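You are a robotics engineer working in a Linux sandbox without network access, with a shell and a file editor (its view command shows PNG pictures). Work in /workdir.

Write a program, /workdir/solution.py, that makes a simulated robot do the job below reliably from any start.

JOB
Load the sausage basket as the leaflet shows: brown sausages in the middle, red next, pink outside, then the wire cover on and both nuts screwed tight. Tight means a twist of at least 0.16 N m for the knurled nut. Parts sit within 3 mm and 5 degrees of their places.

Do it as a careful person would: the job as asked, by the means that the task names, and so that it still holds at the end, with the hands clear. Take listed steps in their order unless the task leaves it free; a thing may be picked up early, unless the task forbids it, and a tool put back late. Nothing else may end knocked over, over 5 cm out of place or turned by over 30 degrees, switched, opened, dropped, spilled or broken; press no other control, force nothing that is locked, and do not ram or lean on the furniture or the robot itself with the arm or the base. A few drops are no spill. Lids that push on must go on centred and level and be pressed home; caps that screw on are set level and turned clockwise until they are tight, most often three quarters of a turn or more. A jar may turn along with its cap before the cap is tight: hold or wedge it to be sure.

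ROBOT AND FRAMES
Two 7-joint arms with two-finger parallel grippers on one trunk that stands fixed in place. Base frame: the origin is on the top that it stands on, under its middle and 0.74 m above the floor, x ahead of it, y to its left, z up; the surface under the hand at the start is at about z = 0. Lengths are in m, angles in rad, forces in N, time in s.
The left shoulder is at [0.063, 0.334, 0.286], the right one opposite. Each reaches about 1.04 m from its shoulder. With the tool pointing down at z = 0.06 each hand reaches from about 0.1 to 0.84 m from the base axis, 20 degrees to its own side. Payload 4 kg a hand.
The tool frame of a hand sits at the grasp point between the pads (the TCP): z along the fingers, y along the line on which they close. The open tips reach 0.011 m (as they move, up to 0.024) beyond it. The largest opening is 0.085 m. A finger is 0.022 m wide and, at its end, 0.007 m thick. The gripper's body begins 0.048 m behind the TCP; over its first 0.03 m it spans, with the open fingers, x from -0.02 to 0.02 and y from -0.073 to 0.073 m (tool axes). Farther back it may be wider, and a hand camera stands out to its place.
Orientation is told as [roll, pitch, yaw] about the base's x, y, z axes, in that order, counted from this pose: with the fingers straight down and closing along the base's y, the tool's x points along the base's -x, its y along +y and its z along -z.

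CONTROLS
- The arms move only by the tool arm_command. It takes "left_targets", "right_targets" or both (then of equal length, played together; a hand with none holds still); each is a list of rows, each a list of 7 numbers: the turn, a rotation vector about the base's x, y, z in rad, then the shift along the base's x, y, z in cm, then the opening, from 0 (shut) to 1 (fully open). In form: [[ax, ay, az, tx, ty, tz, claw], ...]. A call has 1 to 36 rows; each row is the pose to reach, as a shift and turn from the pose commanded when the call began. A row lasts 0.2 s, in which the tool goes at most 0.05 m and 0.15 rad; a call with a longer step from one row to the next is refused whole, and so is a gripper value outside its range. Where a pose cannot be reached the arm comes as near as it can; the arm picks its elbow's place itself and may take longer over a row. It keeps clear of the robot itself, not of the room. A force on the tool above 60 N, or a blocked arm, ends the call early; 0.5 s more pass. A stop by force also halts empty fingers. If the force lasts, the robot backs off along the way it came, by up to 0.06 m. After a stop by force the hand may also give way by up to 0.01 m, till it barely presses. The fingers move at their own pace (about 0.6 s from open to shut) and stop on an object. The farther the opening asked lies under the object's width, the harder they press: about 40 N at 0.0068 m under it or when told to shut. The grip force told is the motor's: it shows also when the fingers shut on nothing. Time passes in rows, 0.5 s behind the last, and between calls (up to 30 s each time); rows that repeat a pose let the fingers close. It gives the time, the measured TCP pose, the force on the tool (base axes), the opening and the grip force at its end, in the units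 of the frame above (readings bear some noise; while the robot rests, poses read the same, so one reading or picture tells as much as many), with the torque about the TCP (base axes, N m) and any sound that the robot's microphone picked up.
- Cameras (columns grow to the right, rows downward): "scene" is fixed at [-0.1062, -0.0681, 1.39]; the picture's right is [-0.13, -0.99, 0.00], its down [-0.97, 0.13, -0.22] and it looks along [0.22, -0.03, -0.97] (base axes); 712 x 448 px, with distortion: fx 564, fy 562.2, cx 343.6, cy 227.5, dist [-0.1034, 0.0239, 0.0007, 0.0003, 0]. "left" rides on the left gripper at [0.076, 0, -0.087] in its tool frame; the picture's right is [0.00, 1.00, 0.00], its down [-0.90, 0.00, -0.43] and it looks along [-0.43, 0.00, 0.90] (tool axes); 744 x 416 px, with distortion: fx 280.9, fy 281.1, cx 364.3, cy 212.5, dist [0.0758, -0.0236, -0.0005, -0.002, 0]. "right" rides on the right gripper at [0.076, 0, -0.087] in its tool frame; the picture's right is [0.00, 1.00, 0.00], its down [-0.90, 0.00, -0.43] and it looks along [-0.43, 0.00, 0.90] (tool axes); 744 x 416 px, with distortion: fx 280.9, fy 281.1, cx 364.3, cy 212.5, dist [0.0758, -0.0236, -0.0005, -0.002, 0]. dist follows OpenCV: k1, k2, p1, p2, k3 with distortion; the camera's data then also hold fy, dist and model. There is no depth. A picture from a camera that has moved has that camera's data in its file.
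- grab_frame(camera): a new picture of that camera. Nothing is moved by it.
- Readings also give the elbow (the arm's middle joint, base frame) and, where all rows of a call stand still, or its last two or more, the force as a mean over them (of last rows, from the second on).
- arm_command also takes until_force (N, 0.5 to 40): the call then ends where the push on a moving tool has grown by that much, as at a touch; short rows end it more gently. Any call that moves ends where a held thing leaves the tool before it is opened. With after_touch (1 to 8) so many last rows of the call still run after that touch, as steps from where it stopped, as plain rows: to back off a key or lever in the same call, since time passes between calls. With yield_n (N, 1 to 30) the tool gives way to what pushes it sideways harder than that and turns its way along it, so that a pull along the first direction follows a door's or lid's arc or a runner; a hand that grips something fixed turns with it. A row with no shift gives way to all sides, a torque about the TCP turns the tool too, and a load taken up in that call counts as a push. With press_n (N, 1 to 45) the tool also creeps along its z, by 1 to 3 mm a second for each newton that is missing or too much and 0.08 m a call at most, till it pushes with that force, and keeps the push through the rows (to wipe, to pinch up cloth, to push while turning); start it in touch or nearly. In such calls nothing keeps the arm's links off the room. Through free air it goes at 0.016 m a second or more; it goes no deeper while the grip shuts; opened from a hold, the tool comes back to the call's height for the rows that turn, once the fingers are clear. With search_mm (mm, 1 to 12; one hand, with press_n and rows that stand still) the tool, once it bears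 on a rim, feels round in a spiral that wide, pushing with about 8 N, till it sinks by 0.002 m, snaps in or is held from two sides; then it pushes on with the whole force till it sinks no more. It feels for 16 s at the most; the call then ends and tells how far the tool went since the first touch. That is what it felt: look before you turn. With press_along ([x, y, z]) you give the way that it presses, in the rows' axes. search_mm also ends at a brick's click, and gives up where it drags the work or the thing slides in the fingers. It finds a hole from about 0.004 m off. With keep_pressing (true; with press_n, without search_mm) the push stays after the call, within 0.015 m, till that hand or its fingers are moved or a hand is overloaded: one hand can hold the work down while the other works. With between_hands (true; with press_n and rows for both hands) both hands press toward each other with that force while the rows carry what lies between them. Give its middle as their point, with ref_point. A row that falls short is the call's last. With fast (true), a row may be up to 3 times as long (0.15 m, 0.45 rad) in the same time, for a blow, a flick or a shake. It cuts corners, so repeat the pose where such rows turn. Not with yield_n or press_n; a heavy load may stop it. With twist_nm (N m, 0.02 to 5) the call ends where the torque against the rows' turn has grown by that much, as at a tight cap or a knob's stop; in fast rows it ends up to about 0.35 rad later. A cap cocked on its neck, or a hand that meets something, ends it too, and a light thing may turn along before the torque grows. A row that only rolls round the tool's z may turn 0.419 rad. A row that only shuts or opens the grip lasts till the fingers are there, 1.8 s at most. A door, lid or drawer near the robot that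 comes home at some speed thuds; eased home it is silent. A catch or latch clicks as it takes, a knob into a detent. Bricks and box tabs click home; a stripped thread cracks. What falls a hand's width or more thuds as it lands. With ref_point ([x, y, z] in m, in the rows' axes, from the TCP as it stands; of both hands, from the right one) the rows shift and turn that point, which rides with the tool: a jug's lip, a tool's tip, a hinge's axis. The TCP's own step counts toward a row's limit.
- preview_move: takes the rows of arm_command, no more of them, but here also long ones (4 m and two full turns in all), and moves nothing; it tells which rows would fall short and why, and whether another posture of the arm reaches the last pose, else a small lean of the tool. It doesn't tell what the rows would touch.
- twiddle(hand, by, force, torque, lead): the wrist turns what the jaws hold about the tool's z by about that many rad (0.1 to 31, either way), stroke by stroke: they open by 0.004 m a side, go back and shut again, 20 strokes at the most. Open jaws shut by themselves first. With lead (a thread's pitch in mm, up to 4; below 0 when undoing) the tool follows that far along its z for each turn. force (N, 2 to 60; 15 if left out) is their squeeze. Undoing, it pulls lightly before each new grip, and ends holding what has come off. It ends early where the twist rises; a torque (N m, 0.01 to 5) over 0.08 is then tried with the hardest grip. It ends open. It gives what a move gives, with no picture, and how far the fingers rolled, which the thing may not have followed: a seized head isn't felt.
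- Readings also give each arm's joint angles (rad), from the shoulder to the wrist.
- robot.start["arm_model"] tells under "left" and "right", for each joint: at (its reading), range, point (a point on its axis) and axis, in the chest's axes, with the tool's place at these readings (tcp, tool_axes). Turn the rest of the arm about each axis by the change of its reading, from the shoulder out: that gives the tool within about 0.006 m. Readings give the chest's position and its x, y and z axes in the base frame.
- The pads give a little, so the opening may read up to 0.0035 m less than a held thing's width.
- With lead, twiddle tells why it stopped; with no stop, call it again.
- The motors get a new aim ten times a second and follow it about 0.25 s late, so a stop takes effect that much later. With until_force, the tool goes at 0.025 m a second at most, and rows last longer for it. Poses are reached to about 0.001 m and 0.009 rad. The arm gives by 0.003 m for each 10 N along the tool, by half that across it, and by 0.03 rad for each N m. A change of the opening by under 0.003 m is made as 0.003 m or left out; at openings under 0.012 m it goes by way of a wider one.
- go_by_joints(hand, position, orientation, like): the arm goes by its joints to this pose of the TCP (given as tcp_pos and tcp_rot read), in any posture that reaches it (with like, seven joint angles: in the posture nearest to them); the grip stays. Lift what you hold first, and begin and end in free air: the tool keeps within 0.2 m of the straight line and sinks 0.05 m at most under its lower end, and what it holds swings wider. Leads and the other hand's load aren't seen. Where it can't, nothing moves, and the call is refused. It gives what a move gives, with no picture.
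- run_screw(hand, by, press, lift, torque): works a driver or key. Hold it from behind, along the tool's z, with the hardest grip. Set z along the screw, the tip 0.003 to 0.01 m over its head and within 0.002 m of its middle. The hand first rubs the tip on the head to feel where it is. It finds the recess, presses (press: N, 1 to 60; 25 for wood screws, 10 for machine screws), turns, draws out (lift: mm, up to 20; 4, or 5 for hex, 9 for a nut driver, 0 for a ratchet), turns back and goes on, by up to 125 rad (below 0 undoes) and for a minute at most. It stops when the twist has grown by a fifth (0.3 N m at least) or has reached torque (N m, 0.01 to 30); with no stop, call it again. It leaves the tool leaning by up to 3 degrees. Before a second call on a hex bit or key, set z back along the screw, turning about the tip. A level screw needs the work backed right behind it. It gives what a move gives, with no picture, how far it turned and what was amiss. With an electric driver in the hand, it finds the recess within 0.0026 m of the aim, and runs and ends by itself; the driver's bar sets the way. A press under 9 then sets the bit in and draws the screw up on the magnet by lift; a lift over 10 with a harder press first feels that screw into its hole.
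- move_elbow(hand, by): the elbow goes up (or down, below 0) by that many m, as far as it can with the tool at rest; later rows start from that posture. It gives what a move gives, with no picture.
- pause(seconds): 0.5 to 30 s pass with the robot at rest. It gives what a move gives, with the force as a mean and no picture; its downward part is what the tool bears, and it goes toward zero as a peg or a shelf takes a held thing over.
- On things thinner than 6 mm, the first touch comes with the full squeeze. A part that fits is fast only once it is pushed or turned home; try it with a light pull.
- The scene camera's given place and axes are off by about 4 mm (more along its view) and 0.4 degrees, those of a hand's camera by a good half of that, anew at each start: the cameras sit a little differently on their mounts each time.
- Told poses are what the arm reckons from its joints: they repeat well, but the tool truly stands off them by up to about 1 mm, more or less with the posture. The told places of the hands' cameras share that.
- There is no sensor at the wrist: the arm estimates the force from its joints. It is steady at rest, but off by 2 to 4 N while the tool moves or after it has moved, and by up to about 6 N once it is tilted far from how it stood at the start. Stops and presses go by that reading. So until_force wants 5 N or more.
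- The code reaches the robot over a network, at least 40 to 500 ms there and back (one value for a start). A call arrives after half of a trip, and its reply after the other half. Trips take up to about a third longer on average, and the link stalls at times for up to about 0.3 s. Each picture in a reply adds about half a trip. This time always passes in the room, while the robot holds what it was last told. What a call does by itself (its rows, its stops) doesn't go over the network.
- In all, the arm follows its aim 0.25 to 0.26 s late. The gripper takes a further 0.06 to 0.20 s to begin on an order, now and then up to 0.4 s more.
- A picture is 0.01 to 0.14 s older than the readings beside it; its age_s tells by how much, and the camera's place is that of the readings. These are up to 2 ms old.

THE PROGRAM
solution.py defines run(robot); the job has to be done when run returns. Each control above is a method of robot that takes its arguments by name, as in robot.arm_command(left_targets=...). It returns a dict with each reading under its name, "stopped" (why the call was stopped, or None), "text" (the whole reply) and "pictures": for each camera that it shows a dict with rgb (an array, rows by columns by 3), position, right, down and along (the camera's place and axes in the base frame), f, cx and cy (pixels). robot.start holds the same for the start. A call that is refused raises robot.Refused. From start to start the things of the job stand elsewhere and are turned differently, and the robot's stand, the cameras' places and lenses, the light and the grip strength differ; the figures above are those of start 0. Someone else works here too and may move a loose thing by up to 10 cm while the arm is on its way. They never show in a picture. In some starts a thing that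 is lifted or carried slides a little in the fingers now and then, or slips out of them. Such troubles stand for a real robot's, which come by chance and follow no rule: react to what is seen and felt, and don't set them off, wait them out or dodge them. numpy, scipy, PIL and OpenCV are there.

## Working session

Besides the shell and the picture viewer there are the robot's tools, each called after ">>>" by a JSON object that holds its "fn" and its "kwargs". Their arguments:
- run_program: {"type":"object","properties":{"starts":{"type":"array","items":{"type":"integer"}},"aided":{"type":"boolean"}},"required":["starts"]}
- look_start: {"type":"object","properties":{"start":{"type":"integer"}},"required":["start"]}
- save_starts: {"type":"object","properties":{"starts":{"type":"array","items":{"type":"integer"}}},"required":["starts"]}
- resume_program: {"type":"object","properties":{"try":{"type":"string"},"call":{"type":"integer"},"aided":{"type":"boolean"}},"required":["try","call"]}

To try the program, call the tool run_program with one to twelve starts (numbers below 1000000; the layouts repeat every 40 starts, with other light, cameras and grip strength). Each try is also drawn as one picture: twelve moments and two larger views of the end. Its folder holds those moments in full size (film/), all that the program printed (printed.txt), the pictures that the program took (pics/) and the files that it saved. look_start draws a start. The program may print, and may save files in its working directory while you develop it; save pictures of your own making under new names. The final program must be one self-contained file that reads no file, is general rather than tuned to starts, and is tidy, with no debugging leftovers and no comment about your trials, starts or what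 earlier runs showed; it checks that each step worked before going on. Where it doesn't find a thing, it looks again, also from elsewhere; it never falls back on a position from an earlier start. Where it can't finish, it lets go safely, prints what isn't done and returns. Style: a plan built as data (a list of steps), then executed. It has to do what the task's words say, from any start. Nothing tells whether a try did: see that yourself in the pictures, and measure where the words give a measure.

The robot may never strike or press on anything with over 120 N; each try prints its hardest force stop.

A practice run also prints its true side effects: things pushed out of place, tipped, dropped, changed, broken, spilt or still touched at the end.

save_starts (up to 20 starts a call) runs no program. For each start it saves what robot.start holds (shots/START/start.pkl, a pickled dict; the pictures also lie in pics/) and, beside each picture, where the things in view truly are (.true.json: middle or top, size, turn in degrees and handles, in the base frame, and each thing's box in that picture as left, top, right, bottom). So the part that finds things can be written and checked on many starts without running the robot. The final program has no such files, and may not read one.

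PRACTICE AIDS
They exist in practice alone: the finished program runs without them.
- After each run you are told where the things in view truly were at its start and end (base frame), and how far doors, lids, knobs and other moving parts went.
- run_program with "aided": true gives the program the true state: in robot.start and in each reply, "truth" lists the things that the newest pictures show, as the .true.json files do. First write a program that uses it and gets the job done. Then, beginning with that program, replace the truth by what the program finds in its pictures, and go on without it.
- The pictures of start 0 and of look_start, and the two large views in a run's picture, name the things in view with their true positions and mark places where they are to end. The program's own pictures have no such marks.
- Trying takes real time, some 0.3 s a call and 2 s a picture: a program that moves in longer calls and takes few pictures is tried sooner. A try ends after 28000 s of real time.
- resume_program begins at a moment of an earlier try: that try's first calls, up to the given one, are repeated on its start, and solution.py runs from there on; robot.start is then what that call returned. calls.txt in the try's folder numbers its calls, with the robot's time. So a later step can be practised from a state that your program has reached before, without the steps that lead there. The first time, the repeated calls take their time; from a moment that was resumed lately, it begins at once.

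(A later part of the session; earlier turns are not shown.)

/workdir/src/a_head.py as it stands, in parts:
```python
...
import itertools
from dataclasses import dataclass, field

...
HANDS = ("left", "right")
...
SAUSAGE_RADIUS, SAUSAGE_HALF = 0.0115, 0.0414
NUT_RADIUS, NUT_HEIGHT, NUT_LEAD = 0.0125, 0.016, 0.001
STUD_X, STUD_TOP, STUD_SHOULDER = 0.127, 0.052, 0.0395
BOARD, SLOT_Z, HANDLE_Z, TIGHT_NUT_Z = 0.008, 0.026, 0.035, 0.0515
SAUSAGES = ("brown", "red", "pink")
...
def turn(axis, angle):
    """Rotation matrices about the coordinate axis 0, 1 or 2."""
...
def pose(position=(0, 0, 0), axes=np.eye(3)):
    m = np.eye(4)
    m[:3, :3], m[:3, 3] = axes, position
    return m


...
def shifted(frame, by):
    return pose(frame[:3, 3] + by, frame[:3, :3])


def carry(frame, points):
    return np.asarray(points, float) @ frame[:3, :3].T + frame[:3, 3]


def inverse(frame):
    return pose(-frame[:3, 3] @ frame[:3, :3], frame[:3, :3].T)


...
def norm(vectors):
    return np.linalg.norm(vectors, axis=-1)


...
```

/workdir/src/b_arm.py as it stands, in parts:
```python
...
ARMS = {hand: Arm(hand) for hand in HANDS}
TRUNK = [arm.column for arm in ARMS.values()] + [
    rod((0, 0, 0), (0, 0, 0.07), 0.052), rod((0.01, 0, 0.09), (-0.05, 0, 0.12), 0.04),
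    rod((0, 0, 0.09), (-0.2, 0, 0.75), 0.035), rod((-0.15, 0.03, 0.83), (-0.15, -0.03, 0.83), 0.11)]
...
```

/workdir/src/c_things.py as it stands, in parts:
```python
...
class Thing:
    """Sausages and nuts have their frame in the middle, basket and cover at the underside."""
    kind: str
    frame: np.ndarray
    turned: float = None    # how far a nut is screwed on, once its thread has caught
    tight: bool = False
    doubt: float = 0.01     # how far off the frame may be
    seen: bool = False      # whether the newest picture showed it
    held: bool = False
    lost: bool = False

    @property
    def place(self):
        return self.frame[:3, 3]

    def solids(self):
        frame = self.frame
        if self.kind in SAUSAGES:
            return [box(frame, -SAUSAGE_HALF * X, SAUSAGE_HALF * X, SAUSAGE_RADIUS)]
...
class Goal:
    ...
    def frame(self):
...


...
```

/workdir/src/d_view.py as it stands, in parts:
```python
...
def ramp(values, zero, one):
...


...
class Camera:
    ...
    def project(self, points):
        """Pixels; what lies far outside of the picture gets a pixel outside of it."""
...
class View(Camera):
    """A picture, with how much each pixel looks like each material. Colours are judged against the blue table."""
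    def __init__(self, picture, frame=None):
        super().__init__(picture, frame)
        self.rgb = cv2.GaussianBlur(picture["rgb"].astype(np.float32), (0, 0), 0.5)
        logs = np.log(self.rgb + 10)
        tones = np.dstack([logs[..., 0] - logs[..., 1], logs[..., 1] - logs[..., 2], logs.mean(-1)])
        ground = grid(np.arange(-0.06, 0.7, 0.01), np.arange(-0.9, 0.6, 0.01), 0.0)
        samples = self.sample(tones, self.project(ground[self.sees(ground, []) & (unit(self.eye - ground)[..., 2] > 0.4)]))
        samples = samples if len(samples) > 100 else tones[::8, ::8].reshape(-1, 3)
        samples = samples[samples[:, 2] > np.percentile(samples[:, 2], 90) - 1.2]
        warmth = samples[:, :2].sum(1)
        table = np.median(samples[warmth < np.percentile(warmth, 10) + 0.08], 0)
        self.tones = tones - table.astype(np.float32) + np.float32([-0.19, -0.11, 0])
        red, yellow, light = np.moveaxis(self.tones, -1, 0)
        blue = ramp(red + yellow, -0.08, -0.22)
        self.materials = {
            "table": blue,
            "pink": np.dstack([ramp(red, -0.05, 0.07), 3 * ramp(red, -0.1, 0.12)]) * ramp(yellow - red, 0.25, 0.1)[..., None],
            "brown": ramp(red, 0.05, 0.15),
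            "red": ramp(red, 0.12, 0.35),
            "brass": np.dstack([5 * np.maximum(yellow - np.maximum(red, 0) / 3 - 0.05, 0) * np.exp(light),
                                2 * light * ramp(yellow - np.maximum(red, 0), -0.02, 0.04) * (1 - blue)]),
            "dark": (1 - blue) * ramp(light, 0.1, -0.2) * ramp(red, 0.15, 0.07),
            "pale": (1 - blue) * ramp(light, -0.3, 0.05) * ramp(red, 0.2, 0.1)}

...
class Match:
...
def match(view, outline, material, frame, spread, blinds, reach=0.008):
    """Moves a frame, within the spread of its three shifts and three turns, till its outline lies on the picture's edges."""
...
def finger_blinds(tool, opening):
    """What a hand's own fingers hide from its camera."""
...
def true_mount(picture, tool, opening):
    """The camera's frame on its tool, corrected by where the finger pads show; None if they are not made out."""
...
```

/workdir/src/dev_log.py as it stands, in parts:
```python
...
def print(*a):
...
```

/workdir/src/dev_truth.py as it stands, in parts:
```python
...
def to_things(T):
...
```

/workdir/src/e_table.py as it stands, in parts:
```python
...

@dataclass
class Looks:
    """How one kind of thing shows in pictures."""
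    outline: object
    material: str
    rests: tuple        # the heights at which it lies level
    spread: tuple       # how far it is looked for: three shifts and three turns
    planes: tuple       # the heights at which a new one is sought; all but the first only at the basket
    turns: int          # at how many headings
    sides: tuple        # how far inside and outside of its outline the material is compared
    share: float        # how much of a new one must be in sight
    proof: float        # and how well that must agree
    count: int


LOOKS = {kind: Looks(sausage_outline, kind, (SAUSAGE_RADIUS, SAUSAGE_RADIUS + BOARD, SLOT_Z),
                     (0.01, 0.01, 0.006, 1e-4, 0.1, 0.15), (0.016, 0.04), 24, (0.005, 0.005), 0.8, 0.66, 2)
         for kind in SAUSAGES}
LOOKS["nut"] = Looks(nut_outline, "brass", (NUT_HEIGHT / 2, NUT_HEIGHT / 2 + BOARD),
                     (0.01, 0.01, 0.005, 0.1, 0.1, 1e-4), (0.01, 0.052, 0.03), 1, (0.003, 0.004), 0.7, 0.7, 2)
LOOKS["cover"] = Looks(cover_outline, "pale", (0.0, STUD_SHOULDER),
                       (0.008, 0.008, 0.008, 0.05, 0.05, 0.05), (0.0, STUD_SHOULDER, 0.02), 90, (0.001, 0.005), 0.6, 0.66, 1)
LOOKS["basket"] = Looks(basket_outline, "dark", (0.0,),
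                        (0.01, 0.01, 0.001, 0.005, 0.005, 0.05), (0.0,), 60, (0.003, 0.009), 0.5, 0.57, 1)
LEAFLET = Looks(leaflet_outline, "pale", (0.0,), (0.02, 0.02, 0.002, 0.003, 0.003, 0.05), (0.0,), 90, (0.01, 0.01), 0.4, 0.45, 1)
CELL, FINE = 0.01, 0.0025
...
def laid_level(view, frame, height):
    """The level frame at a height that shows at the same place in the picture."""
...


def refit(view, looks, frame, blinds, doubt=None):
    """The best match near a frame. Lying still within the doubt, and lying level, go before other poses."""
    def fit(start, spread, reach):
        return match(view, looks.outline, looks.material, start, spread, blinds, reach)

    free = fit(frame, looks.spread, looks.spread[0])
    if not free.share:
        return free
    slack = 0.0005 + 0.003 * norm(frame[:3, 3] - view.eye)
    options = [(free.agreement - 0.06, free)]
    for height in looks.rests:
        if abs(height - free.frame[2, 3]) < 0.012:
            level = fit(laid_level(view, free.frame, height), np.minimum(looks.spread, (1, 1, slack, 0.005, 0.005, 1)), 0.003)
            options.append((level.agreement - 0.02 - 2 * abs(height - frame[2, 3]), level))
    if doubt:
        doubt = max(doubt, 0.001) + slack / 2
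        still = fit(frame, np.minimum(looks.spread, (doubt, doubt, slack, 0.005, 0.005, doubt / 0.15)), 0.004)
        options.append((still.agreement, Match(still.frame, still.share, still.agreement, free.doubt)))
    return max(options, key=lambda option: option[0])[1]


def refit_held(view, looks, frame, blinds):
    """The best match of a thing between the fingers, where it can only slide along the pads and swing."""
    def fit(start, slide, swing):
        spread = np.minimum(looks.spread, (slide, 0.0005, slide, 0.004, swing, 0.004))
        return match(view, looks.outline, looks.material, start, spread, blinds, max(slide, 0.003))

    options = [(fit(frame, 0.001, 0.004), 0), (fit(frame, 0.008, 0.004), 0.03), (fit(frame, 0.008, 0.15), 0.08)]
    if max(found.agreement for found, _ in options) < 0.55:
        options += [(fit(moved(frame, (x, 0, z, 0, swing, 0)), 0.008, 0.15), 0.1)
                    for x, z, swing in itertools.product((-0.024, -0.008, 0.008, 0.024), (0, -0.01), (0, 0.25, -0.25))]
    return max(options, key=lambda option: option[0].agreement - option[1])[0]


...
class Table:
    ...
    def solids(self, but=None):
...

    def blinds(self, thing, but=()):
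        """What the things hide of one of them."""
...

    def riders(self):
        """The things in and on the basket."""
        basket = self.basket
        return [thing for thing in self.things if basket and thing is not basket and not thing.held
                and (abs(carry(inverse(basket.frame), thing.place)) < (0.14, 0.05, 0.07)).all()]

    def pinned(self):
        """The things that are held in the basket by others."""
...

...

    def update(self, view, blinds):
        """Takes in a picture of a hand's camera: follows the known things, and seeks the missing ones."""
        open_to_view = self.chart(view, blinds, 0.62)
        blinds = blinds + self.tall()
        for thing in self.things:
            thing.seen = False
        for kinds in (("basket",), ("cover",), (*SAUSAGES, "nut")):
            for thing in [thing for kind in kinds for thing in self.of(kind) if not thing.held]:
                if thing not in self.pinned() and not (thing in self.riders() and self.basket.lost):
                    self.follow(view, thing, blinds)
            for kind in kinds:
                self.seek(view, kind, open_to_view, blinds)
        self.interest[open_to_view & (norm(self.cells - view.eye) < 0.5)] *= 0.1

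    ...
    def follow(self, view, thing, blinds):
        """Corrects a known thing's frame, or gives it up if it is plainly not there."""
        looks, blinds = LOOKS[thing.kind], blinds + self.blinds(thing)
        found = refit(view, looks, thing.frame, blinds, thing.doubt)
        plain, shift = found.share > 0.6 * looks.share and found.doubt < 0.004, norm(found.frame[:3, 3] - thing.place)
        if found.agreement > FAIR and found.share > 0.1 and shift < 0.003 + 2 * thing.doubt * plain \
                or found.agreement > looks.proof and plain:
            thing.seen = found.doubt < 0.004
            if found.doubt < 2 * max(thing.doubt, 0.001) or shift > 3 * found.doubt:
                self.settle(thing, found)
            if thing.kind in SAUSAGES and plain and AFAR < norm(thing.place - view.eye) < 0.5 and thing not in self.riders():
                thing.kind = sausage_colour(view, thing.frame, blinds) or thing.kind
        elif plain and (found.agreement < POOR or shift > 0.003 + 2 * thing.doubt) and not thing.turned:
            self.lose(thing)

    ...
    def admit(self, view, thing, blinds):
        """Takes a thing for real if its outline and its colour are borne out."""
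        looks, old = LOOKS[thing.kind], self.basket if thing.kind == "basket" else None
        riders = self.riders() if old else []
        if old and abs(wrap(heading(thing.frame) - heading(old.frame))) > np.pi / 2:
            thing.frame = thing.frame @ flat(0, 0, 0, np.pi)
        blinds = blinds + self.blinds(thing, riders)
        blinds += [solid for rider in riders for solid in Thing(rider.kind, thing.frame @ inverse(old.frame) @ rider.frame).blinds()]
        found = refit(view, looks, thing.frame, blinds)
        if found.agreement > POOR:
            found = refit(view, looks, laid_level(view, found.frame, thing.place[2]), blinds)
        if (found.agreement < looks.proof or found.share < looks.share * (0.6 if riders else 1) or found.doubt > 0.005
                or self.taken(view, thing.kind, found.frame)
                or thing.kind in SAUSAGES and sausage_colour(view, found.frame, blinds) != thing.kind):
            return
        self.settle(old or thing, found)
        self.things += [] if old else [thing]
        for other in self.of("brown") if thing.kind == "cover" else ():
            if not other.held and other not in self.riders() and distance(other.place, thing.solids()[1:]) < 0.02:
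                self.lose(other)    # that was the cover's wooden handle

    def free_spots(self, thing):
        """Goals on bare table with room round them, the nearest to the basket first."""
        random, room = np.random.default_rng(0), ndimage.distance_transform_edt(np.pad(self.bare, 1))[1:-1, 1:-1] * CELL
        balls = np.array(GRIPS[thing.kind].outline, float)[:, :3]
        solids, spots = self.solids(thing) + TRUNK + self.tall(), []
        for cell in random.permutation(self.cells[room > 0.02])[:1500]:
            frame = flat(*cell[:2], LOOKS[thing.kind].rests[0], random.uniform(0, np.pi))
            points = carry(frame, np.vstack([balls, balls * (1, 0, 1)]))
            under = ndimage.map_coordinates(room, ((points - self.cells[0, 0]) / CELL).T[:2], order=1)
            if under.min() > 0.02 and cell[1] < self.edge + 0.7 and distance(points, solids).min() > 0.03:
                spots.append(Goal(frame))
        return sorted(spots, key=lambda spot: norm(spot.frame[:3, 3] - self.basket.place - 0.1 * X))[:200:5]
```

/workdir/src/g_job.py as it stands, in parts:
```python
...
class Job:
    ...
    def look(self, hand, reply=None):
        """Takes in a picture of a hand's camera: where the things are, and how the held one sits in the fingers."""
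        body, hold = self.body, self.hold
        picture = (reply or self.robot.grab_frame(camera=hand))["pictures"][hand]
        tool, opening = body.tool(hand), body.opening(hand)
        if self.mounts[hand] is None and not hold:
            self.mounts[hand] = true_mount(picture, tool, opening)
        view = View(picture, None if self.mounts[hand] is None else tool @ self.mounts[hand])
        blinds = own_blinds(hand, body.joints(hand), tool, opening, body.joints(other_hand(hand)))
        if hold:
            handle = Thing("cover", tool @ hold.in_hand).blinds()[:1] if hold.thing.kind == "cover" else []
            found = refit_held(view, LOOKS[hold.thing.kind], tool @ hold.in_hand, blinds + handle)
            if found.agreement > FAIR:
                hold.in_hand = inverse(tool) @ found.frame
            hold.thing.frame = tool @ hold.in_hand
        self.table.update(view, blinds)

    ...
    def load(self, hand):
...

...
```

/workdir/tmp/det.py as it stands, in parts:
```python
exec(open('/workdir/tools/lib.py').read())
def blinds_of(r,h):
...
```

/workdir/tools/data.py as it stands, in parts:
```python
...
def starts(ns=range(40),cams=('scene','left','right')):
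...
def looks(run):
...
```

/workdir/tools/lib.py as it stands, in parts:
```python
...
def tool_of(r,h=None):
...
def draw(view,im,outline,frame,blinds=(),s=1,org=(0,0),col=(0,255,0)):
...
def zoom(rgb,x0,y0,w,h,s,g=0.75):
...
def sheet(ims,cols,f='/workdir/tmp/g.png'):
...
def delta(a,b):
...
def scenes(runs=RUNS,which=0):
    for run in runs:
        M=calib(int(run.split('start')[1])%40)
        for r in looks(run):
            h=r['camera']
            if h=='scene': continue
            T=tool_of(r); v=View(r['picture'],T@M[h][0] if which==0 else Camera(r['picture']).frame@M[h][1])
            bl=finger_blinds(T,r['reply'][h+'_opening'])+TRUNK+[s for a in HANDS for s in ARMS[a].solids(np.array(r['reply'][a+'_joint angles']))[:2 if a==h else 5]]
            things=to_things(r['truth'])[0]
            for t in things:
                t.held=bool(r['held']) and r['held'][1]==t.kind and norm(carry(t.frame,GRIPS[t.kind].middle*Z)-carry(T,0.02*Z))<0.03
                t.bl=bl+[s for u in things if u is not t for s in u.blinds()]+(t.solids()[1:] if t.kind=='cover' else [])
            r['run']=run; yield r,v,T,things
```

```bash
cd /workdir && ls runs/025_start0 && cut -c1-210 runs/025_start0/log.txt
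```

```text
calls.txt
film
film.png
log.txt
pics
printed.txt
rec.pkl
solution.py
  look0 l t0 z0.32 miss['basket', 'brown', 'red', 'pink', 'nut']
  look0 r t0 z0.31 miss['basket', 'brown', 'red', 'pink', 'nut']
  look1 l t21 z0.30 miss[] ba(-0.3,-0.1,-0.8,0.5°)
  look2 l t26 z0.22 miss[] ba(-1.2,-0.0,-0.4,0.2°)
inspect
  look3 l t36 z0.14 miss[] nu(0.4,-0.4,-0.6) br(0.7,-0.7,-0.5,0.1°) re(0.4,-1.0,-0.7,0.0°) ba(-0.9,0.5,-0.4,0.4°) pi(-0.0,-0.7,-0.5,-0.0°)
  look4 l t38 z0.07 miss[] nu(0.5,-0.4,-0.4) br(0.3,-0.7,-0.4,0.2°) re(0.3,-0.6,-0.6,-0.0°) pi(-0.2,-0.4,0.1,-0.2°)
  lower short -0.7
take left brown open 0.0216 F 10.5 cost 0.1 pitch 0.3
  held a 0.72 s 0.83 [-0.5  0.1  0.2] -0.0
  look5 l t56 z0.14 miss[] br*(0.0,0.5,0.5,0.4°) ba(-0.2,0.1,-0.5,0.5°)
  held a 0.77 s 0.81 [ 0.  -0.1 -0.4] -0.0
  look6 l t58 z0.07 miss[] br*(-0.2,-0.4,-0.1,0.4°) ba(0.4,-0.3,-0.3,0.5°)
  lower short 2.0
withdraw []
  look7 l t71 z0.23 miss[] ba(-0.0,-1.0,-0.3,0.5°)
inspect br[-18.6  -0.6  26.1]
  look8 r t88 z0.14 miss[] ba(-1.6,-1.2,-0.2,0.5°) br(-0.8,0.1,-0.4,-0.5°) re(-0.6,0.3,0.7,-0.7°) pi(-1.5,0.3,-0.4,-0.7°)
  look9 r t91 z0.06 miss[] br(-0.2,0.5,-0.2,-0.5°) re(-0.3,0.9,0.7,-0.8°) pi(-2.4,0.2,3.5,-0.1°) nu(-1.4,0.1,-0.2)
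  lower short -0.3
take right brown open 0.0219 F 8.9 cost 0.1 pitch 0.15
  held a 0.35 s 0.92 [-0.2  0.1 -0.2] -0.0
  look10 r t107 z0.15 miss[] br(-1.3,-0.6,0.1,-0.7°) ba(-0.1,-1.4,-0.6,0.1°) br*(-0.7,-0.3,0.9,-0.5°)
  held a 0.61 s 1.0 [-0.2 -0.  -0.4] 0.0
  look11 r t110 z0.07 miss[] br(-1.4,-0.2,0.5,-0.8°) ba(-0.5,-1.2,-0.5,0.1°) br*(-1.5,0.6,0.0,-0.1°)
   stop arm_command stopped in row 8 (right hand): the force on the tool changed by as muc
  lower short 1.7
withdraw []
  look12 r t126 z0.24 miss[] ba(-0.0,-0.3,-0.9,0.1°)
inspect br[-18.3   0.1  27.2] br[18.6  0.2 25.9]
  LOSE brown [ 244.6 -133.1   26.8]
  look13 r t130 z0.14 miss['brown'] ba(0.7,-2.8,-0.4,0.4°) re(0.1,-0.8,6.6,-0.9°)
  look14 r t134 z0.07 miss['brown'] re(0.9,-0.0,5.6,-0.7°)
  lower short -0.8
take right red open 0.0231 F 15.2 cost 0.1 pitch 0.3
  held a 0.63 s 1.0 [ 0.4  0.1 -0.5] -0.0
  look15 r t147 z0.14 miss[] ba(-0.6,-0.8,-0.1,0.2°) br(-1.7,-1.2,-0.2,-0.2°) re*(1.4,0.4,5.4,-0.5°) br(-1.2,-0.6,0.3,-0.0°)
  held a 0.74 s 1.0 [ 0.1  0.1 -0.4] -0.0
  look16 r t150 z0.07 miss[] ba(-0.6,-0.3,-0.1,0.1°) br(-1.4,-0.4,0.0,-0.4°) re*(1.4,0.8,4.8,-1.0°) br(-1.4,0.1,0.6,-0.0°)
   stop arm_command stopped in row 8 (right hand): the force on the tool changed by as muc
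   stop arm_command stopped in row 3 (right hand): the force on the tool changed by as muc
  lower short 5.9
withdraw []
  look17 r t167 z0.23 miss[] ba(-0.4,0.3,-0.4,0.0°)
inspect br[18.4  0.  26.4] re[56.5  2.1 26.6] br[-18.4  -0.4  26.8]
  look18 l t184 z0.13 miss[] re(0.3,-0.6,-0.5,0.1°) pi(0.1,-0.1,0.1,-0.3°)
  look19 l t186 z0.07 miss[] nu(0.3,-0.0,-0.7) re(0.4,-0.6,-0.3,0.2°) pi(0.3,-0.3,0.4,-0.0°)
  lower short -0.1
take left red open 0.0231 F 15.3 cost 0.1 pitch 0.43
  held a 0.75 s 1.0 [0.  0.1 0.5] 0.0
  look20 l t203 z0.14 miss[] re*(-0.1,0.2,0.5,0.4°) ba(-0.5,1.0,-0.2,0.4°) br(-1.1,-0.2,0.3,0.2°) re(-0.9,0.1,0.4,0.4°) br(-1.0,0.1,0.7,0.5°)
  held a 0.79 s 1.0 [-0.2 -0.1 -0.3] 0.0
  look21 l t206 z0.07 miss[] re*(-0.4,0.3,0.1,0.5°) ba(-0.2,0.8,0.2,0.4°) br(-0.7,-0.6,0.4,0.3°) re(-0.7,-0.6,0.8,0.3°) br(-0.5,-0.4,1.2,0.6°)
  lower short 1.7
withdraw []
  look22 l t221 z0.21 miss[] ba(-1.2,0.7,-0.5,0.5°)
inspect re[-57.1  -0.4  26. ] br[18.2 -0.9 26.4] re[56.2  1.1 26.8] br[-19.4  -1.4  27. ]
  look23 r t238 z0.14 miss[] ba(-2.9,-0.1,-0.5,0.3°) pi(0.7,0.8,2.0,-0.7°) nu(-0.8,0.3,-0.0)
  look24 r t240 z0.06 miss[] ba(-2.4,-0.6,-0.2,0.7°) pi(3.8,-0.1,9.2,-0.9°) nu(-0.7,0.1,0.1)
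  lower short 0.3
take right pink open 0.0213 F 4.7 cost 0.1 pitch -0.0
   stop go_by_joints stopped (right hand): the held thing left the tool; the commanded pose
PRINT stopped (right hand): the held thing left the tool; the commanded pose is now the measured one
  LOSE pink [249.  -15.9 129.5]
PRINT the pink is not in the fingers
  look25 r t258 z0.31 miss[] ba(1.3,1.4,-0.4,-0.0°)
PRINT the arm came to another posture
  look26 r t267 z0.21 miss[] ba(-0.2,0.9,-1.2,0.2°)
inspect re[-57.2   0.5  26.3] br[18.2  0.1 26.5] re[56.4  2.2 26.9] br[-19.2   0.1  27.2] pi[95.   2.6 27.2]
  look27 r t272 z0.24 miss[] ba(-0.7,1.2,-1.1,0.1°)
inspect re[-57.2  -0.7  26.4] br[18.3 -1.  26.6] re[56.5  1.1 27. ] br[-19.3  -1.5  27.2] pi[95.1  1.4 27.2]
  look28 l t286 z0.14 miss[] ba(-0.8,1.5,-1.1,0.4°) pi(0.6,-3.0,6.5,-0.2°)
  look29 l t288 z0.07 miss[] pi(0.1,-0.2,-0.4,-0.0°)
  lower short 0.3
take left pink open 0.0224 F 11.2 cost 0.9 pitch 0.15
  held a 0.74 s 1.0 [-0.3  0.   0.3] -0.0
  look30 l t306 z0.15 miss[] re(0.2,-0.2,0.0,-0.3°) ba(0.1,1.5,-1.1,0.5°) br(-0.6,0.1,-0.5,0.3°) re(-0.6,0.1,-0.0,0.5°) pi*(-0.1,0.5,-0.0,0.3°) br(0.3,0.2,0.1,0.6°)
  held a 0.73 s 1.0 [-0.1 -0.   0.1] -0.0
  look31 l t309 z0.07 miss[] re(0.3,-0.2,0.4,-0.2°) ba(0.4,1.2,-1.0,0.5°) br(-0.4,0.1,-0.2,0.2°) re(-0.5,-0.1,0.4,0.4°) pi*(-0.0,0.9,-0.3,0.2°) br(0.6,0.2,0.5,0.5°)
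  lower short 3.2
withdraw []
  look32 l t324 z0.22 miss[] ba(-1.1,0.8,-0.6,0.6°)
inspect re[-56.6  -0.2  27.5] br[17.9 -0.6 26.8] re[55.7  1.5 27.4] pi[-94.6  -1.3  27.3] br[-19.7  -1.   27.7] pi[94.2  1.8 27.3]
  look33 l t332 z0.15 miss[] co(-0.1,-0.5,0.1,-0.1°) ba(-1.4,-0.2,-0.7,0.4°)
  look34 l t335 z0.08 miss[] co(0.1,-0.0,-0.0,-0.1°) re(0.9,-0.3,1.6,1.2°) ba(-0.5,0.3,0.2,1.1°) br(-0.1,-0.8,1.0,0.9°) re(2.6,-1.3,0.7,1.4°) pi(1.0,-0.3,1.5,1.1°) br(2.2,-0.5,0.3,0.4°)
  lower short -0.2
take left cover open 0.018 F 39.4 cost 0.1 pitch -0.0
  held a 0.73 s 0.49 [ 0.2 -0.2  0.1] -0.0
  look35 l t348 z0.19 miss[] co*(0.9,0.2,0.7,-0.1°) re(0.9,-0.0,1.5,0.5°) ba(0.3,0.9,0.1,0.6°) br(1.0,-0.5,0.3,0.3°) pi(0.7,0.2,1.4,0.5°) br(1.0,-0.3,0.4,0.2°) pi(0.2,-0.8,1.3,0.5°)
  held a 0.6 s 0.49 [-0.1  0.   0.3] 0.0
  look36 l t351 z0.11 miss[] co*(1.1,0.0,0.6,-0.1°) re(1.0,-0.4,1.2,0.5°) br(1.0,-0.5,0.3,0.3°) pi(0.8,-0.0,1.2,0.5°) br(1.0,-0.4,0.3,0.3°)
   stop arm_command stopped in row 8 (left hand): the force on the tool changed by as much
  lower short 2.5
withdraw []
  look37 l t370 z0.23 miss[] ba(1.3,1.1,0.3,0.5°)
inspect co[ 0.1 -0.2 39.3]
  look38 l t374 z0.21 miss[] ba(1.6,0.8,-0.3,0.5°)
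inspect co[ 0.4  0.2 40. ]
  look39 l t379 z0.14 miss[] co(1.4,0.8,-0.0,0.4°) ba(1.3,0.3,-0.4,0.5°)
  LOSE red [252.1 -56.3  26. ]
PRINT the red is not where it was
  look40 l t385 z0.32 miss['red'] ba(1.1,-0.5,-0.9,0.5°)
  look41 l t390 z0.31 miss['red'] ba(0.5,-0.3,-0.9,0.5°)
  look42 l t401 z0.21 miss['red']
PRINT the arm came to another posture
  look43 r t429 z0.32 miss['red']
  look44 r t446 z0.30 miss['red'] ba(1.5,1.9,-0.9,0.1°)
  look45 r t453 z0.21 miss['red']
  look46 r t460 z0.31 miss['red'] ba(-1.1,1.6,-0.7,-0.0°)
  look47 r t465 z0.29 miss['red'] ba(0.3,1.3,-0.6,0.3°)
PRINT the arm came to another posture
PRINT no clear way for the arm
PRINT go_by_joints was refused: it found no way there; nothing moved
  look48 r t496 z0.32 miss['red']
  look49 l t512 z0.30 miss['red'] ba(-0.7,-2.0,-0.3,0.4°)
  look50 l t518 z0.20 miss['red'] nu(0.8,-0.4,-1.3)
  look51 l t523 z0.31 miss['red'] ba(0.7,-7.7,-1.1,0.5°)
  look52 l t534 z0.32 miss['red']
  look53 l t547 z0.20 miss['red']
  look54 l t554 z0.32 miss['red'] ba(-1.0,2.5,-0.0,0.5°)
  look55 l t561 z0.29 miss['red'] ba(1.5,0.8,0.0,0.4°)
  look56 l t568 z0.21 miss['red']
  look57 l t575 z0.29 miss['red'] ba(0.9,0.6,0.2,0.5°)
  look58 l t586 z0.28 miss['red']
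  look59 l t589 z0.20 miss['red']
PRINT not found: red
PRINT Not done: red sausages next to them
PRINT Not done: nuts started on the studs
PRINT Not done: nuts screwed tight
PRINT looks 59 cpu 95
```

View /workdir/runs/025_start0/film.png

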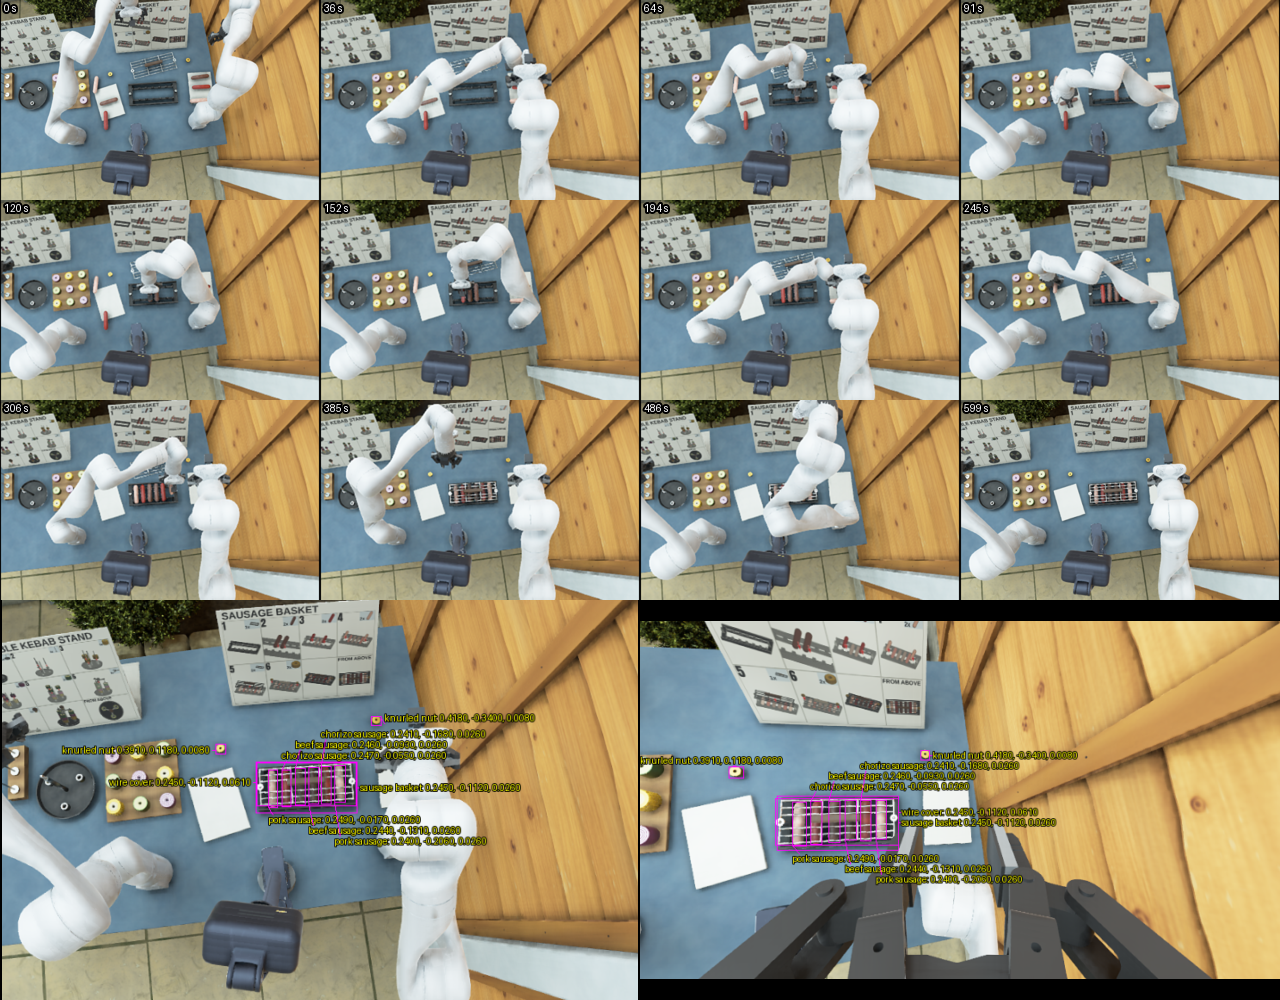

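```bash
cd /workdir && export OMP_NUM_THREADS=1 && cat >> tools/lib.py <<'E'
def recs(run):
    """the looks of a recorded run: (record, view, tool, true things)"""
    R=pickle.load(open(f'/workdir/runs/{run}/rec.pkl','rb')); st=R[0][2]; reply=st; n=0
    M={h:true_mount(st['pictures'][h],tool_of(dict(reply=st),h),st[h+'_opening']) for h in HANDS}
    for name,k,rep in R[1:]:
        if isinstance(rep,str): continue
        if name!='grab_frame': reply=rep; continue
        n+=1; h=k['camera']; r=dict(camera=h,reply=reply,picture=rep['pictures'][h],truth=rep.get('truth',[]),name=f'{run}:{n}',i=n,run=run)
        r['bl']=finger_blinds(tool_of(r),reply[h+'_opening'])+TRUNK+[s for a in HANDS for s in ARMS[a].solids(np.array(reply[a+'_joint angles']))[:2 if a==h else 5]]
        r['view']=lambda r=r,h=h:View(r['picture'],tool_of(r)@M[h]); yield r
E
cat > tmp/t1.py <<'E'
exec(open('/workdir/tools/lib.py').read())
import collections
S=collections.defaultdict(list)
for r in starts(cams=('scene',)):
    for t in r['truth']:
        if 'sausage' in t['name'] or 'nut' in t['name'] or 'cover' in t['name']: S[t['name']].append(t['size'])
for k,v in S.items(): print(k,np.min(v,0)*1000,np.max(v,0)*1000)
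R=pickle.load(open('/workdir/runs/025_start0/rec.pkl','rb')); last=R[0][2]
for name,k,rep in R[1:]:
    if name=='go_by_joints':
        h=k['hand']
        if isinstance(rep,str): print('refused',h,np.array(last[h+'_joint angles']),np.array(k['like'])); continue
        d=abs(np.array(rep[h+'_joint angles'])-k['like']).max()
        if d>0.1: print(rep['time'],h,'from',np.array(last[h+'_joint angles']),'like',np.array(k['like']),'got',np.array(rep[h+'_joint angles']),rep['text'][:100].replace('\n',' '))
    if name!='grab_frame' and not isinstance(rep,str): last=rep
ims=[]
for r in recs('025_start0'):
    if r['i'] in(13,14,15,16,23,24,28,10):
        v=r['view'](); T=tool_of(r); t=min([t for t in to_things(r['truth'])[0] if t.kind in SAUSAGES],key=lambda t:norm(t.place-carry(T,0.04*Z))); L=LOOKS[t.kind]
        p=v.project(t.place[None])[0].astype(int); w=130; org=p-(w,w); im=zoom(r['picture']['rgb'],*org,2*w,2*w,1.5)
        a=match(v,L.outline,L.material,t.frame,[.001,.001,.0003,1e-4,.1,.02],r['bl'],0.003); b=match(v,L.outline,L.material,t.frame,L.spread,r['bl'],0.01); c=refit(v,L,shifted(t.frame,(v.eye-t.place)*0.006/(v.eye-t.place)[2]),r['bl'],0.002)
        draw(v,im,L.outline,a.frame,r['bl'],1.5,org); ims.append(im); print(r['i'],t.kind,t.tilt,t.place*1000,[(round(m.agreement,2),delta(t.frame,m.frame)) for m in(a,b,c)])
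sheet(ims,4)
E
python tmp/t1.py
```

```text
sausage basket [274. 126.  52.] [274. 126.  52.]
pork sausage [ 23. 106.  23.] [ 23. 106.  23.]
chorizo sausage [ 23. 106.  23.] [ 23. 106.  23.]
beef sausage [ 23. 106.  23.] [ 23. 106.  23.]
wire cover [273. 104.  43.] [273. 104.  43.]
knurled nut [25. 25. 16.] [25. 25. 16.]
264.8 right from [ 0.75 -0.14 -0.41  2.1   0.    1.13 -1.8 ] like [ 1.37  0.02 -0.1   2.19  0.29  0.93 -1.67] got [ 1.12  0.04 -0.35  2.18  0.3   0.94 -1.67] time: 264.8 left_tcp_pos: [0.271, 0.4441, 0.5323] left_tcp_rot: [-0.005, 0.338, -2.646] left_ft_forc
423.1 right from [-1.44 -0.69 -0.49  1.11  0.12  1.41 -0.37] like [-1.91 -1.04 -0.2   1.42  0.3   1.38 -0.12] got [-1.38 -0.83 -0.63  1.41  0.91  1.75 -0.64] time: 423.1 left_tcp_pos: [0.2704, 0.4438, 0.5319] left_tcp_rot: [-0.002, 0.339, -2.64] left_ft_forc
472.6 right from [ 1.23  0.09 -0.08  1.92 -0.43  1.    1.37] like [ 0.42  0.01 -0.32  1.52 -0.07  1.07  2.49] got [ 0.85 -0.    0.12  1.53 -0.07  1.06  2.5 ] time: 472.6 left_tcp_pos: [0.2704, 0.4438, 0.5318] left_tcp_rot: [-0.002, 0.339, -2.64] left_ft_forc
refused right [-1.45 -0.76 -0.22  1.19 -0.96  1.68  1.36] [-2.07 -1.27 -0.    1.2  -0.37  1.79  1.24]
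10 brown 0 [256. -94. 127.] [(np.float64(0.36), array([ 0.63,  0.02, -0.01,  0.  ,  1.5 , -0.15])), (np.float64(0.42), array([ 1.19,  0.08, -1.23,  0.02,  3.48, -0.31])), (np.float64(0.52), array([ 2.09, -0.44,  8.85,  0.08,  6.55,  1.73]))]
13 red 11 [125. 166.  19.] [(np.float64(0.87), array([-0.78,  0.72,  0.03,  0.  ,  4.31, -0.79])), (np.float64(0.91), array([-0.89,  0.78,  3.46, -0.  ,  0.37, -0.9 ])), (np.float64(0.9), array([-0.29,  0.77,  5.81, -0.  , -0.01, -0.75]))]
14 red 11 [125. 166.  19.] [(np.float64(0.86), array([-0.81, -0.1 ,  0.07, -0.  ,  5.57, -0.68])), (np.float64(0.88), array([-1.37, -0.08,  3.14, -0.  ,  0.81, -0.68])), (np.float64(0.89), array([-0.97, -0.07,  5.29, -0.  , -0.03, -0.59]))]
15 red 11 [270. -60. 119.] [(np.float64(0.61), array([-0.28, -0.37,  0.06,  0.  ,  7.36, -0.47])), (np.float64(0.62), array([-0.94, -0.42,  2.74,  0.01,  3.27, -0.54])), (np.float64(0.63), array([-1.27, -0.44,  5.47, -0.  ,  0.  , -0.53]))]
16 red 11 [247. -56.  49.] [(np.float64(0.77), array([-0.25, -0.84,  0.05,  0.  ,  7.67, -1.09])), (np.float64(0.76), array([-0.76, -0.85,  2.06,  0.04,  4.24, -1.07])), (np.float64(0.73), array([-1.14, -0.85,  5.29,  0.  ,  0.  , -0.91]))]
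23 pink 7 [338. 205.  16.] [(np.float64(0.85), array([ 0.2 , -0.88,  0.03, -0.01, -5.55, -0.72])), (np.float64(0.86), array([-1.09, -0.91,  4.19,  0.  , -2.9 , -0.84])), (np.float64(0.82), array([-1.84, -0.89,  6.47, -0.  , -0.04, -0.73]))]
24 pink 7 [338. 205.  16.] [(np.float64(0.9), array([ 0.27, -0.48,  0.06, -0.01, -6.4 , -0.75])), (np.float64(0.91), array([-1.26, -0.51,  3.67, -0.01, -3.7 , -0.83])), (np.float64(0.9), array([-3.79, -0.5 ,  9.18,  0.  ,  0.01, -0.9 ]))]
28 pink 0 [ 169. -361.   20.] [(np.float64(0.8), array([-0.02, -0.71,  0.02, -0.  , -0.92,  0.03])), (np.float64(0.88), array([ 3.14,  0.41,  4.94,  0.  ,  1.96, -0.61])), (np.float64(0.88), array([ 2.96,  0.7 ,  6.15,  0.  ,  0.  , -0.12]))]
```

View /workdir/tmp/g.png

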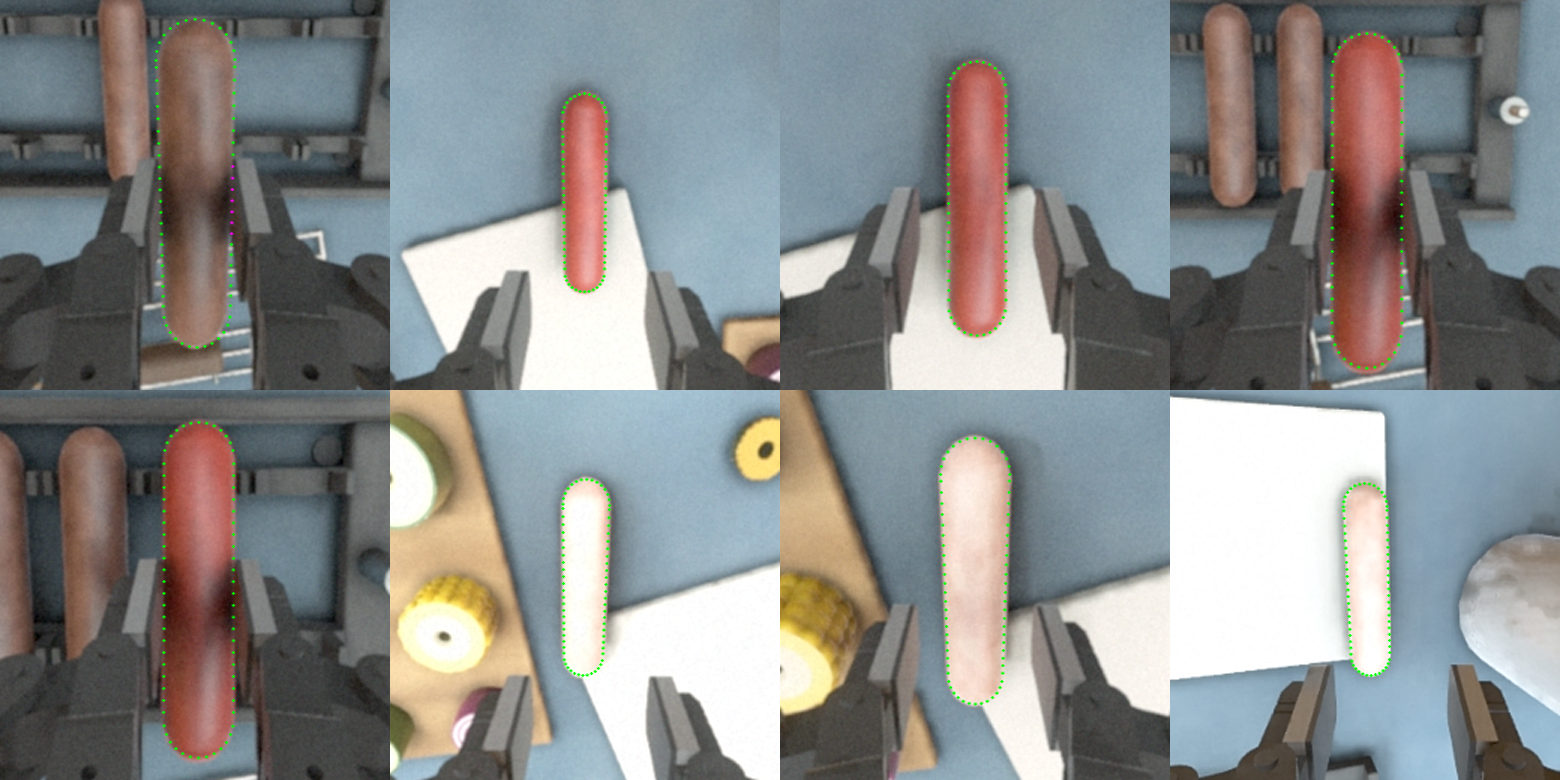

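```bash
cd /workdir && export OMP_NUM_THREADS=1 && python - <<'E'
p='src/e_table.py'; s=open(p).read()
s=s.replace('''    rests: tuple        # the heights at which it lies level
''','''    rests: tuple        # how it can lie on the table or a board: (height, lean)
    seats: tuple        # and how in the basket
''')
s=s.replace('''(SAUSAGE_RADIUS, SAUSAGE_RADIUS + BOARD, SLOT_Z),
''','''((SAUSAGE_RADIUS, 0), (SAUSAGE_RADIUS + BOARD, 0), (0.0173, 0.14), (0.0173, -0.14)), ((SLOT_Z, 0),),
''').replace('''(NUT_HEIGHT / 2, NUT_HEIGHT / 2 + BOARD),''','''((NUT_HEIGHT / 2, 0), (NUT_HEIGHT / 2 + BOARD, 0)), ((STARTED_NUT_Z, 0), (TIGHT_NUT_Z, 0)),''')
s=s.replace('''"pale", (0.0, STUD_SHOULDER),''','''"pale", ((0, 0),), ((STUD_SHOULDER, 0),),''').replace('''"dark", (0.0,),''','''"dark", ((0, 0),), (),''').replace('''"pale", (0.0,),''','''"pale", ((0, 0),), (),''')
a=s.index('def refit(view'); b=s.index('def refit_held')
s=s[:a]+'''def refit(view, looks, frame, blinds, doubt=None, in_basket=False):
    """The best match near a frame. One picture tells depth poorly, so lying still or at rest goes before other poses."""
    def fit(start, spread, reach):
        return match(view, looks.outline, looks.material, start, np.minimum(looks.spread, spread), blinds, reach)

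    free = fit(frame, 1, looks.spread[0])
    if not free.share:
        return free
    slack = 0.0005 + 0.003 * norm(frame[:3, 3] - view.eye)
    options = [(free.agreement - (0.07 if in_basket else 0.15), free)]
    for height, lean in looks.seats if in_basket else looks.rests:
        if abs(height - free.frame[2, 3]) < 0.015:
            start = laid_level(view, free.frame, height) @ pose(axes=turn(1, lean))
            rest = fit(start, (1, 1, slack, 0.005, 0.005 + 0.3 * abs(lean), 1), 0.003)
            options.append((rest.agreement - 0.01 - 0.2 * abs(lean) - 2 * abs(height - frame[2, 3]), rest))
    if doubt:
        doubt = max(doubt, 0.001) + slack / 2
        still = fit(frame, (doubt, doubt, slack / 2, 0.005, 0.005, doubt / 0.15), 0.004)
        options.append((still.agreement - 0.2 * abs(frame[2, 0]), Match(still.frame, still.share, still.agreement, free.doubt)))
    return max(options, key=lambda option: option[0])[1]


'''+s[b:]
s=s.replace('''        basket = self.basket
        return [thing for thing in self.things if basket and thing is not basket and not thing.held
                and (abs(carry(inverse(basket.frame), thing.place)) < (0.14, 0.05, 0.07)).all()]
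''','''        return [thing for thing in self.things if self.in_basket(thing) and not thing.held]
''').replace('''    def riders(self):
''','''    def in_basket(self, thing):
        basket = self.basket
        return thing.kind != "basket" and bool(basket) and (abs(carry(inverse(basket.frame), thing.place)) < (0.14, 0.05, 0.07)).all()

    def riders(self):
''')
s=s.replace("found = refit(view, looks, thing.frame, blinds, thing.doubt)","found = refit(view, looks, thing.frame, blinds, thing.doubt, self.in_basket(thing))")
s=s.replace("found = refit(view, looks, thing.frame, blinds)","found = refit(view, looks, thing.frame, blinds, None, self.in_basket(thing))")
s=s.replace("found = refit(view, looks, laid_level(view, found.frame, thing.place[2]), blinds)","found = refit(view, looks, laid_level(view, found.frame, thing.place[2]), blinds, None, self.in_basket(thing))")
s=s.replace("LOOKS[thing.kind].rests[0], random","LOOKS[thing.kind].rests[0][0], random")
s=s.replace('''    def update(self, view, blinds):
        """Takes in a picture of a hand's camera: follows the known things, and seeks the missing ones."""
''','''    def update(self, view, blinds, inspection=False):
        """Takes in a picture of a hand's camera: follows the known things, and seeks the missing ones.

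        What is placed already goes with the basket, and is only judged anew at an inspection.
        """
''').replace("if not thing.held]:\n                if thing not in self.pinned()","if not thing.held and (inspection or not thing.placed)]:\n                if thing not in self.pinned()")
open(p,'w').write(s)
p='src/a_head.py'; s=open(p).read()
s=s.replace("BOARD, SLOT_Z, HANDLE_Z, TIGHT_NUT_Z = 0.008, 0.026, 0.035, 0.0515","BOARD, SLOT_Z, HANDLE_Z = 0.008, 0.026, 0.035\nSTARTED_NUT_Z, TIGHT_NUT_Z = 0.057, 0.0515")
s=s.replace("NUT_RADIUS, NUT_HEIGHT, NUT_LEAD = 0.0125, 0.016, 0.001","NUT_HEIGHT, NUT_LEAD = 0.016, 0.001").replace("STUD_X, STUD_TOP, STUD_SHOULDER = 0.127, 0.052, 0.0395","STUD_X, STUD_SHOULDER = 0.127, 0.0395").replace("dataclass, field","dataclass")
open(p,'w').write(s)
p='src/c_things.py'; s=open(p).read()
s=s.replace("    held: bool = False\n","    held: bool = False\n    placed: bool = False    # whether an inspection found it in its seat\n")
open(p,'w').write(s)
p='src/d_view.py'; s=open(p).read()
s=s.replace('''"brown": ramp(red, 0.05, 0.15),''','''"brown": np.dstack([ramp(red, 0.05, 0.15), 2 * ramp(red, -0.1, 0.25)]),''')
open(p,'w').write(s)
E
cat > tmp/near.py <<'E'
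# near views of the thing about to be taken, started from a wrong height; and held things, started from slid poses
exec(open('/workdir/tools/lib.py').read())
import collections
def allv():
    for r,v,T,things in scenes():
        yield r['run'][4:]+':'+r['name'],v,T,things,r['reply'][r['camera']+'_opening'],finger_blinds(T,r['reply'][r['camera']+'_opening'])+TRUNK
    for run in os.environ.get('RUNS','025_start0').split():
        for r in recs(run):
            o=r['reply'][r['camera']+'_opening']; T=tool_of(r)
            if T[2,3]<0.2: yield r['name'],r['view'](),T,to_things(r['truth'])[0],o,r['bl']
if __name__=='__main__':
  E=collections.defaultdict(list)
  for name,v,T,things,o,bl in allv():
    c=[t for t in things if t.kind in SAUSAGES+('nut',) and t.place[2]<0.022 and norm(carry(inverse(T),t.place)[:2])<0.03 and norm(t.place-T[:3,3])<0.15]
    if not c or o<0.03: continue
    t=c[0]; b=bl+[s for u in things if u is not t for s in u.blinds()]; L=LOOKS[t.kind]; row=[]
    for h in ((0.0115,0.0195) if t.kind!='nut' else (0.008,0.016)):
        f=laid_level(v,t.frame,h); m=refit(v,L,f,b,0.002); d=delta(t.frame,m.frame); row.append(f'{m.agreement:.2f} {d[[0,1,2,4]].round(1)}')
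        E[t.kind=='nut',t.tilt>3].append(abs(d[[0,1,2]]))
        bad=abs(d[2])>3 or abs(d[0])>2.5
        if bad: print(name,t.kind,'tilt',t.tilt,'z',t.place[2],'d',round(norm(t.place-v.eye),2),'from',h,row[-1])
  for k,e in E.items(): print(k,len(e),np.percentile(e,[50,90,100],axis=0).T)
E
python tmp/near.py
```

```text
start0:022_right brown tilt 0 z 0.02 d 0.22 from 0.0115 0.95 [ 0.   0.4 -3.3  6.1]
start0:173_left pink tilt 0 z 0.02 d 0.23 from 0.0115 0.64 [ 8.2 -2.5 -8.4  0. ]
start0:173_left pink tilt 0 z 0.02 d 0.23 from 0.0195 0.67 [ 6.  -1.  -2.7 -4.6]
start8:093_left red tilt 0 z 0.02 d 0.15 from 0.0115 0.88 [ 1.2 -0.7 -3.  -2.3]
(False, False) 98 [[0.51 1.   8.24]
 [0.63 1.12 2.52]
 [0.54 0.89 8.42]]
(False, True) 28 [[0.96 1.5  1.99]
 [0.26 0.91 1.  ]
 [1.16 1.85 2.01]]
(True, False) 24 [[0.99 1.88 2.39]
 [0.34 1.11 1.21]
 [0.04 0.13 0.16]]
```

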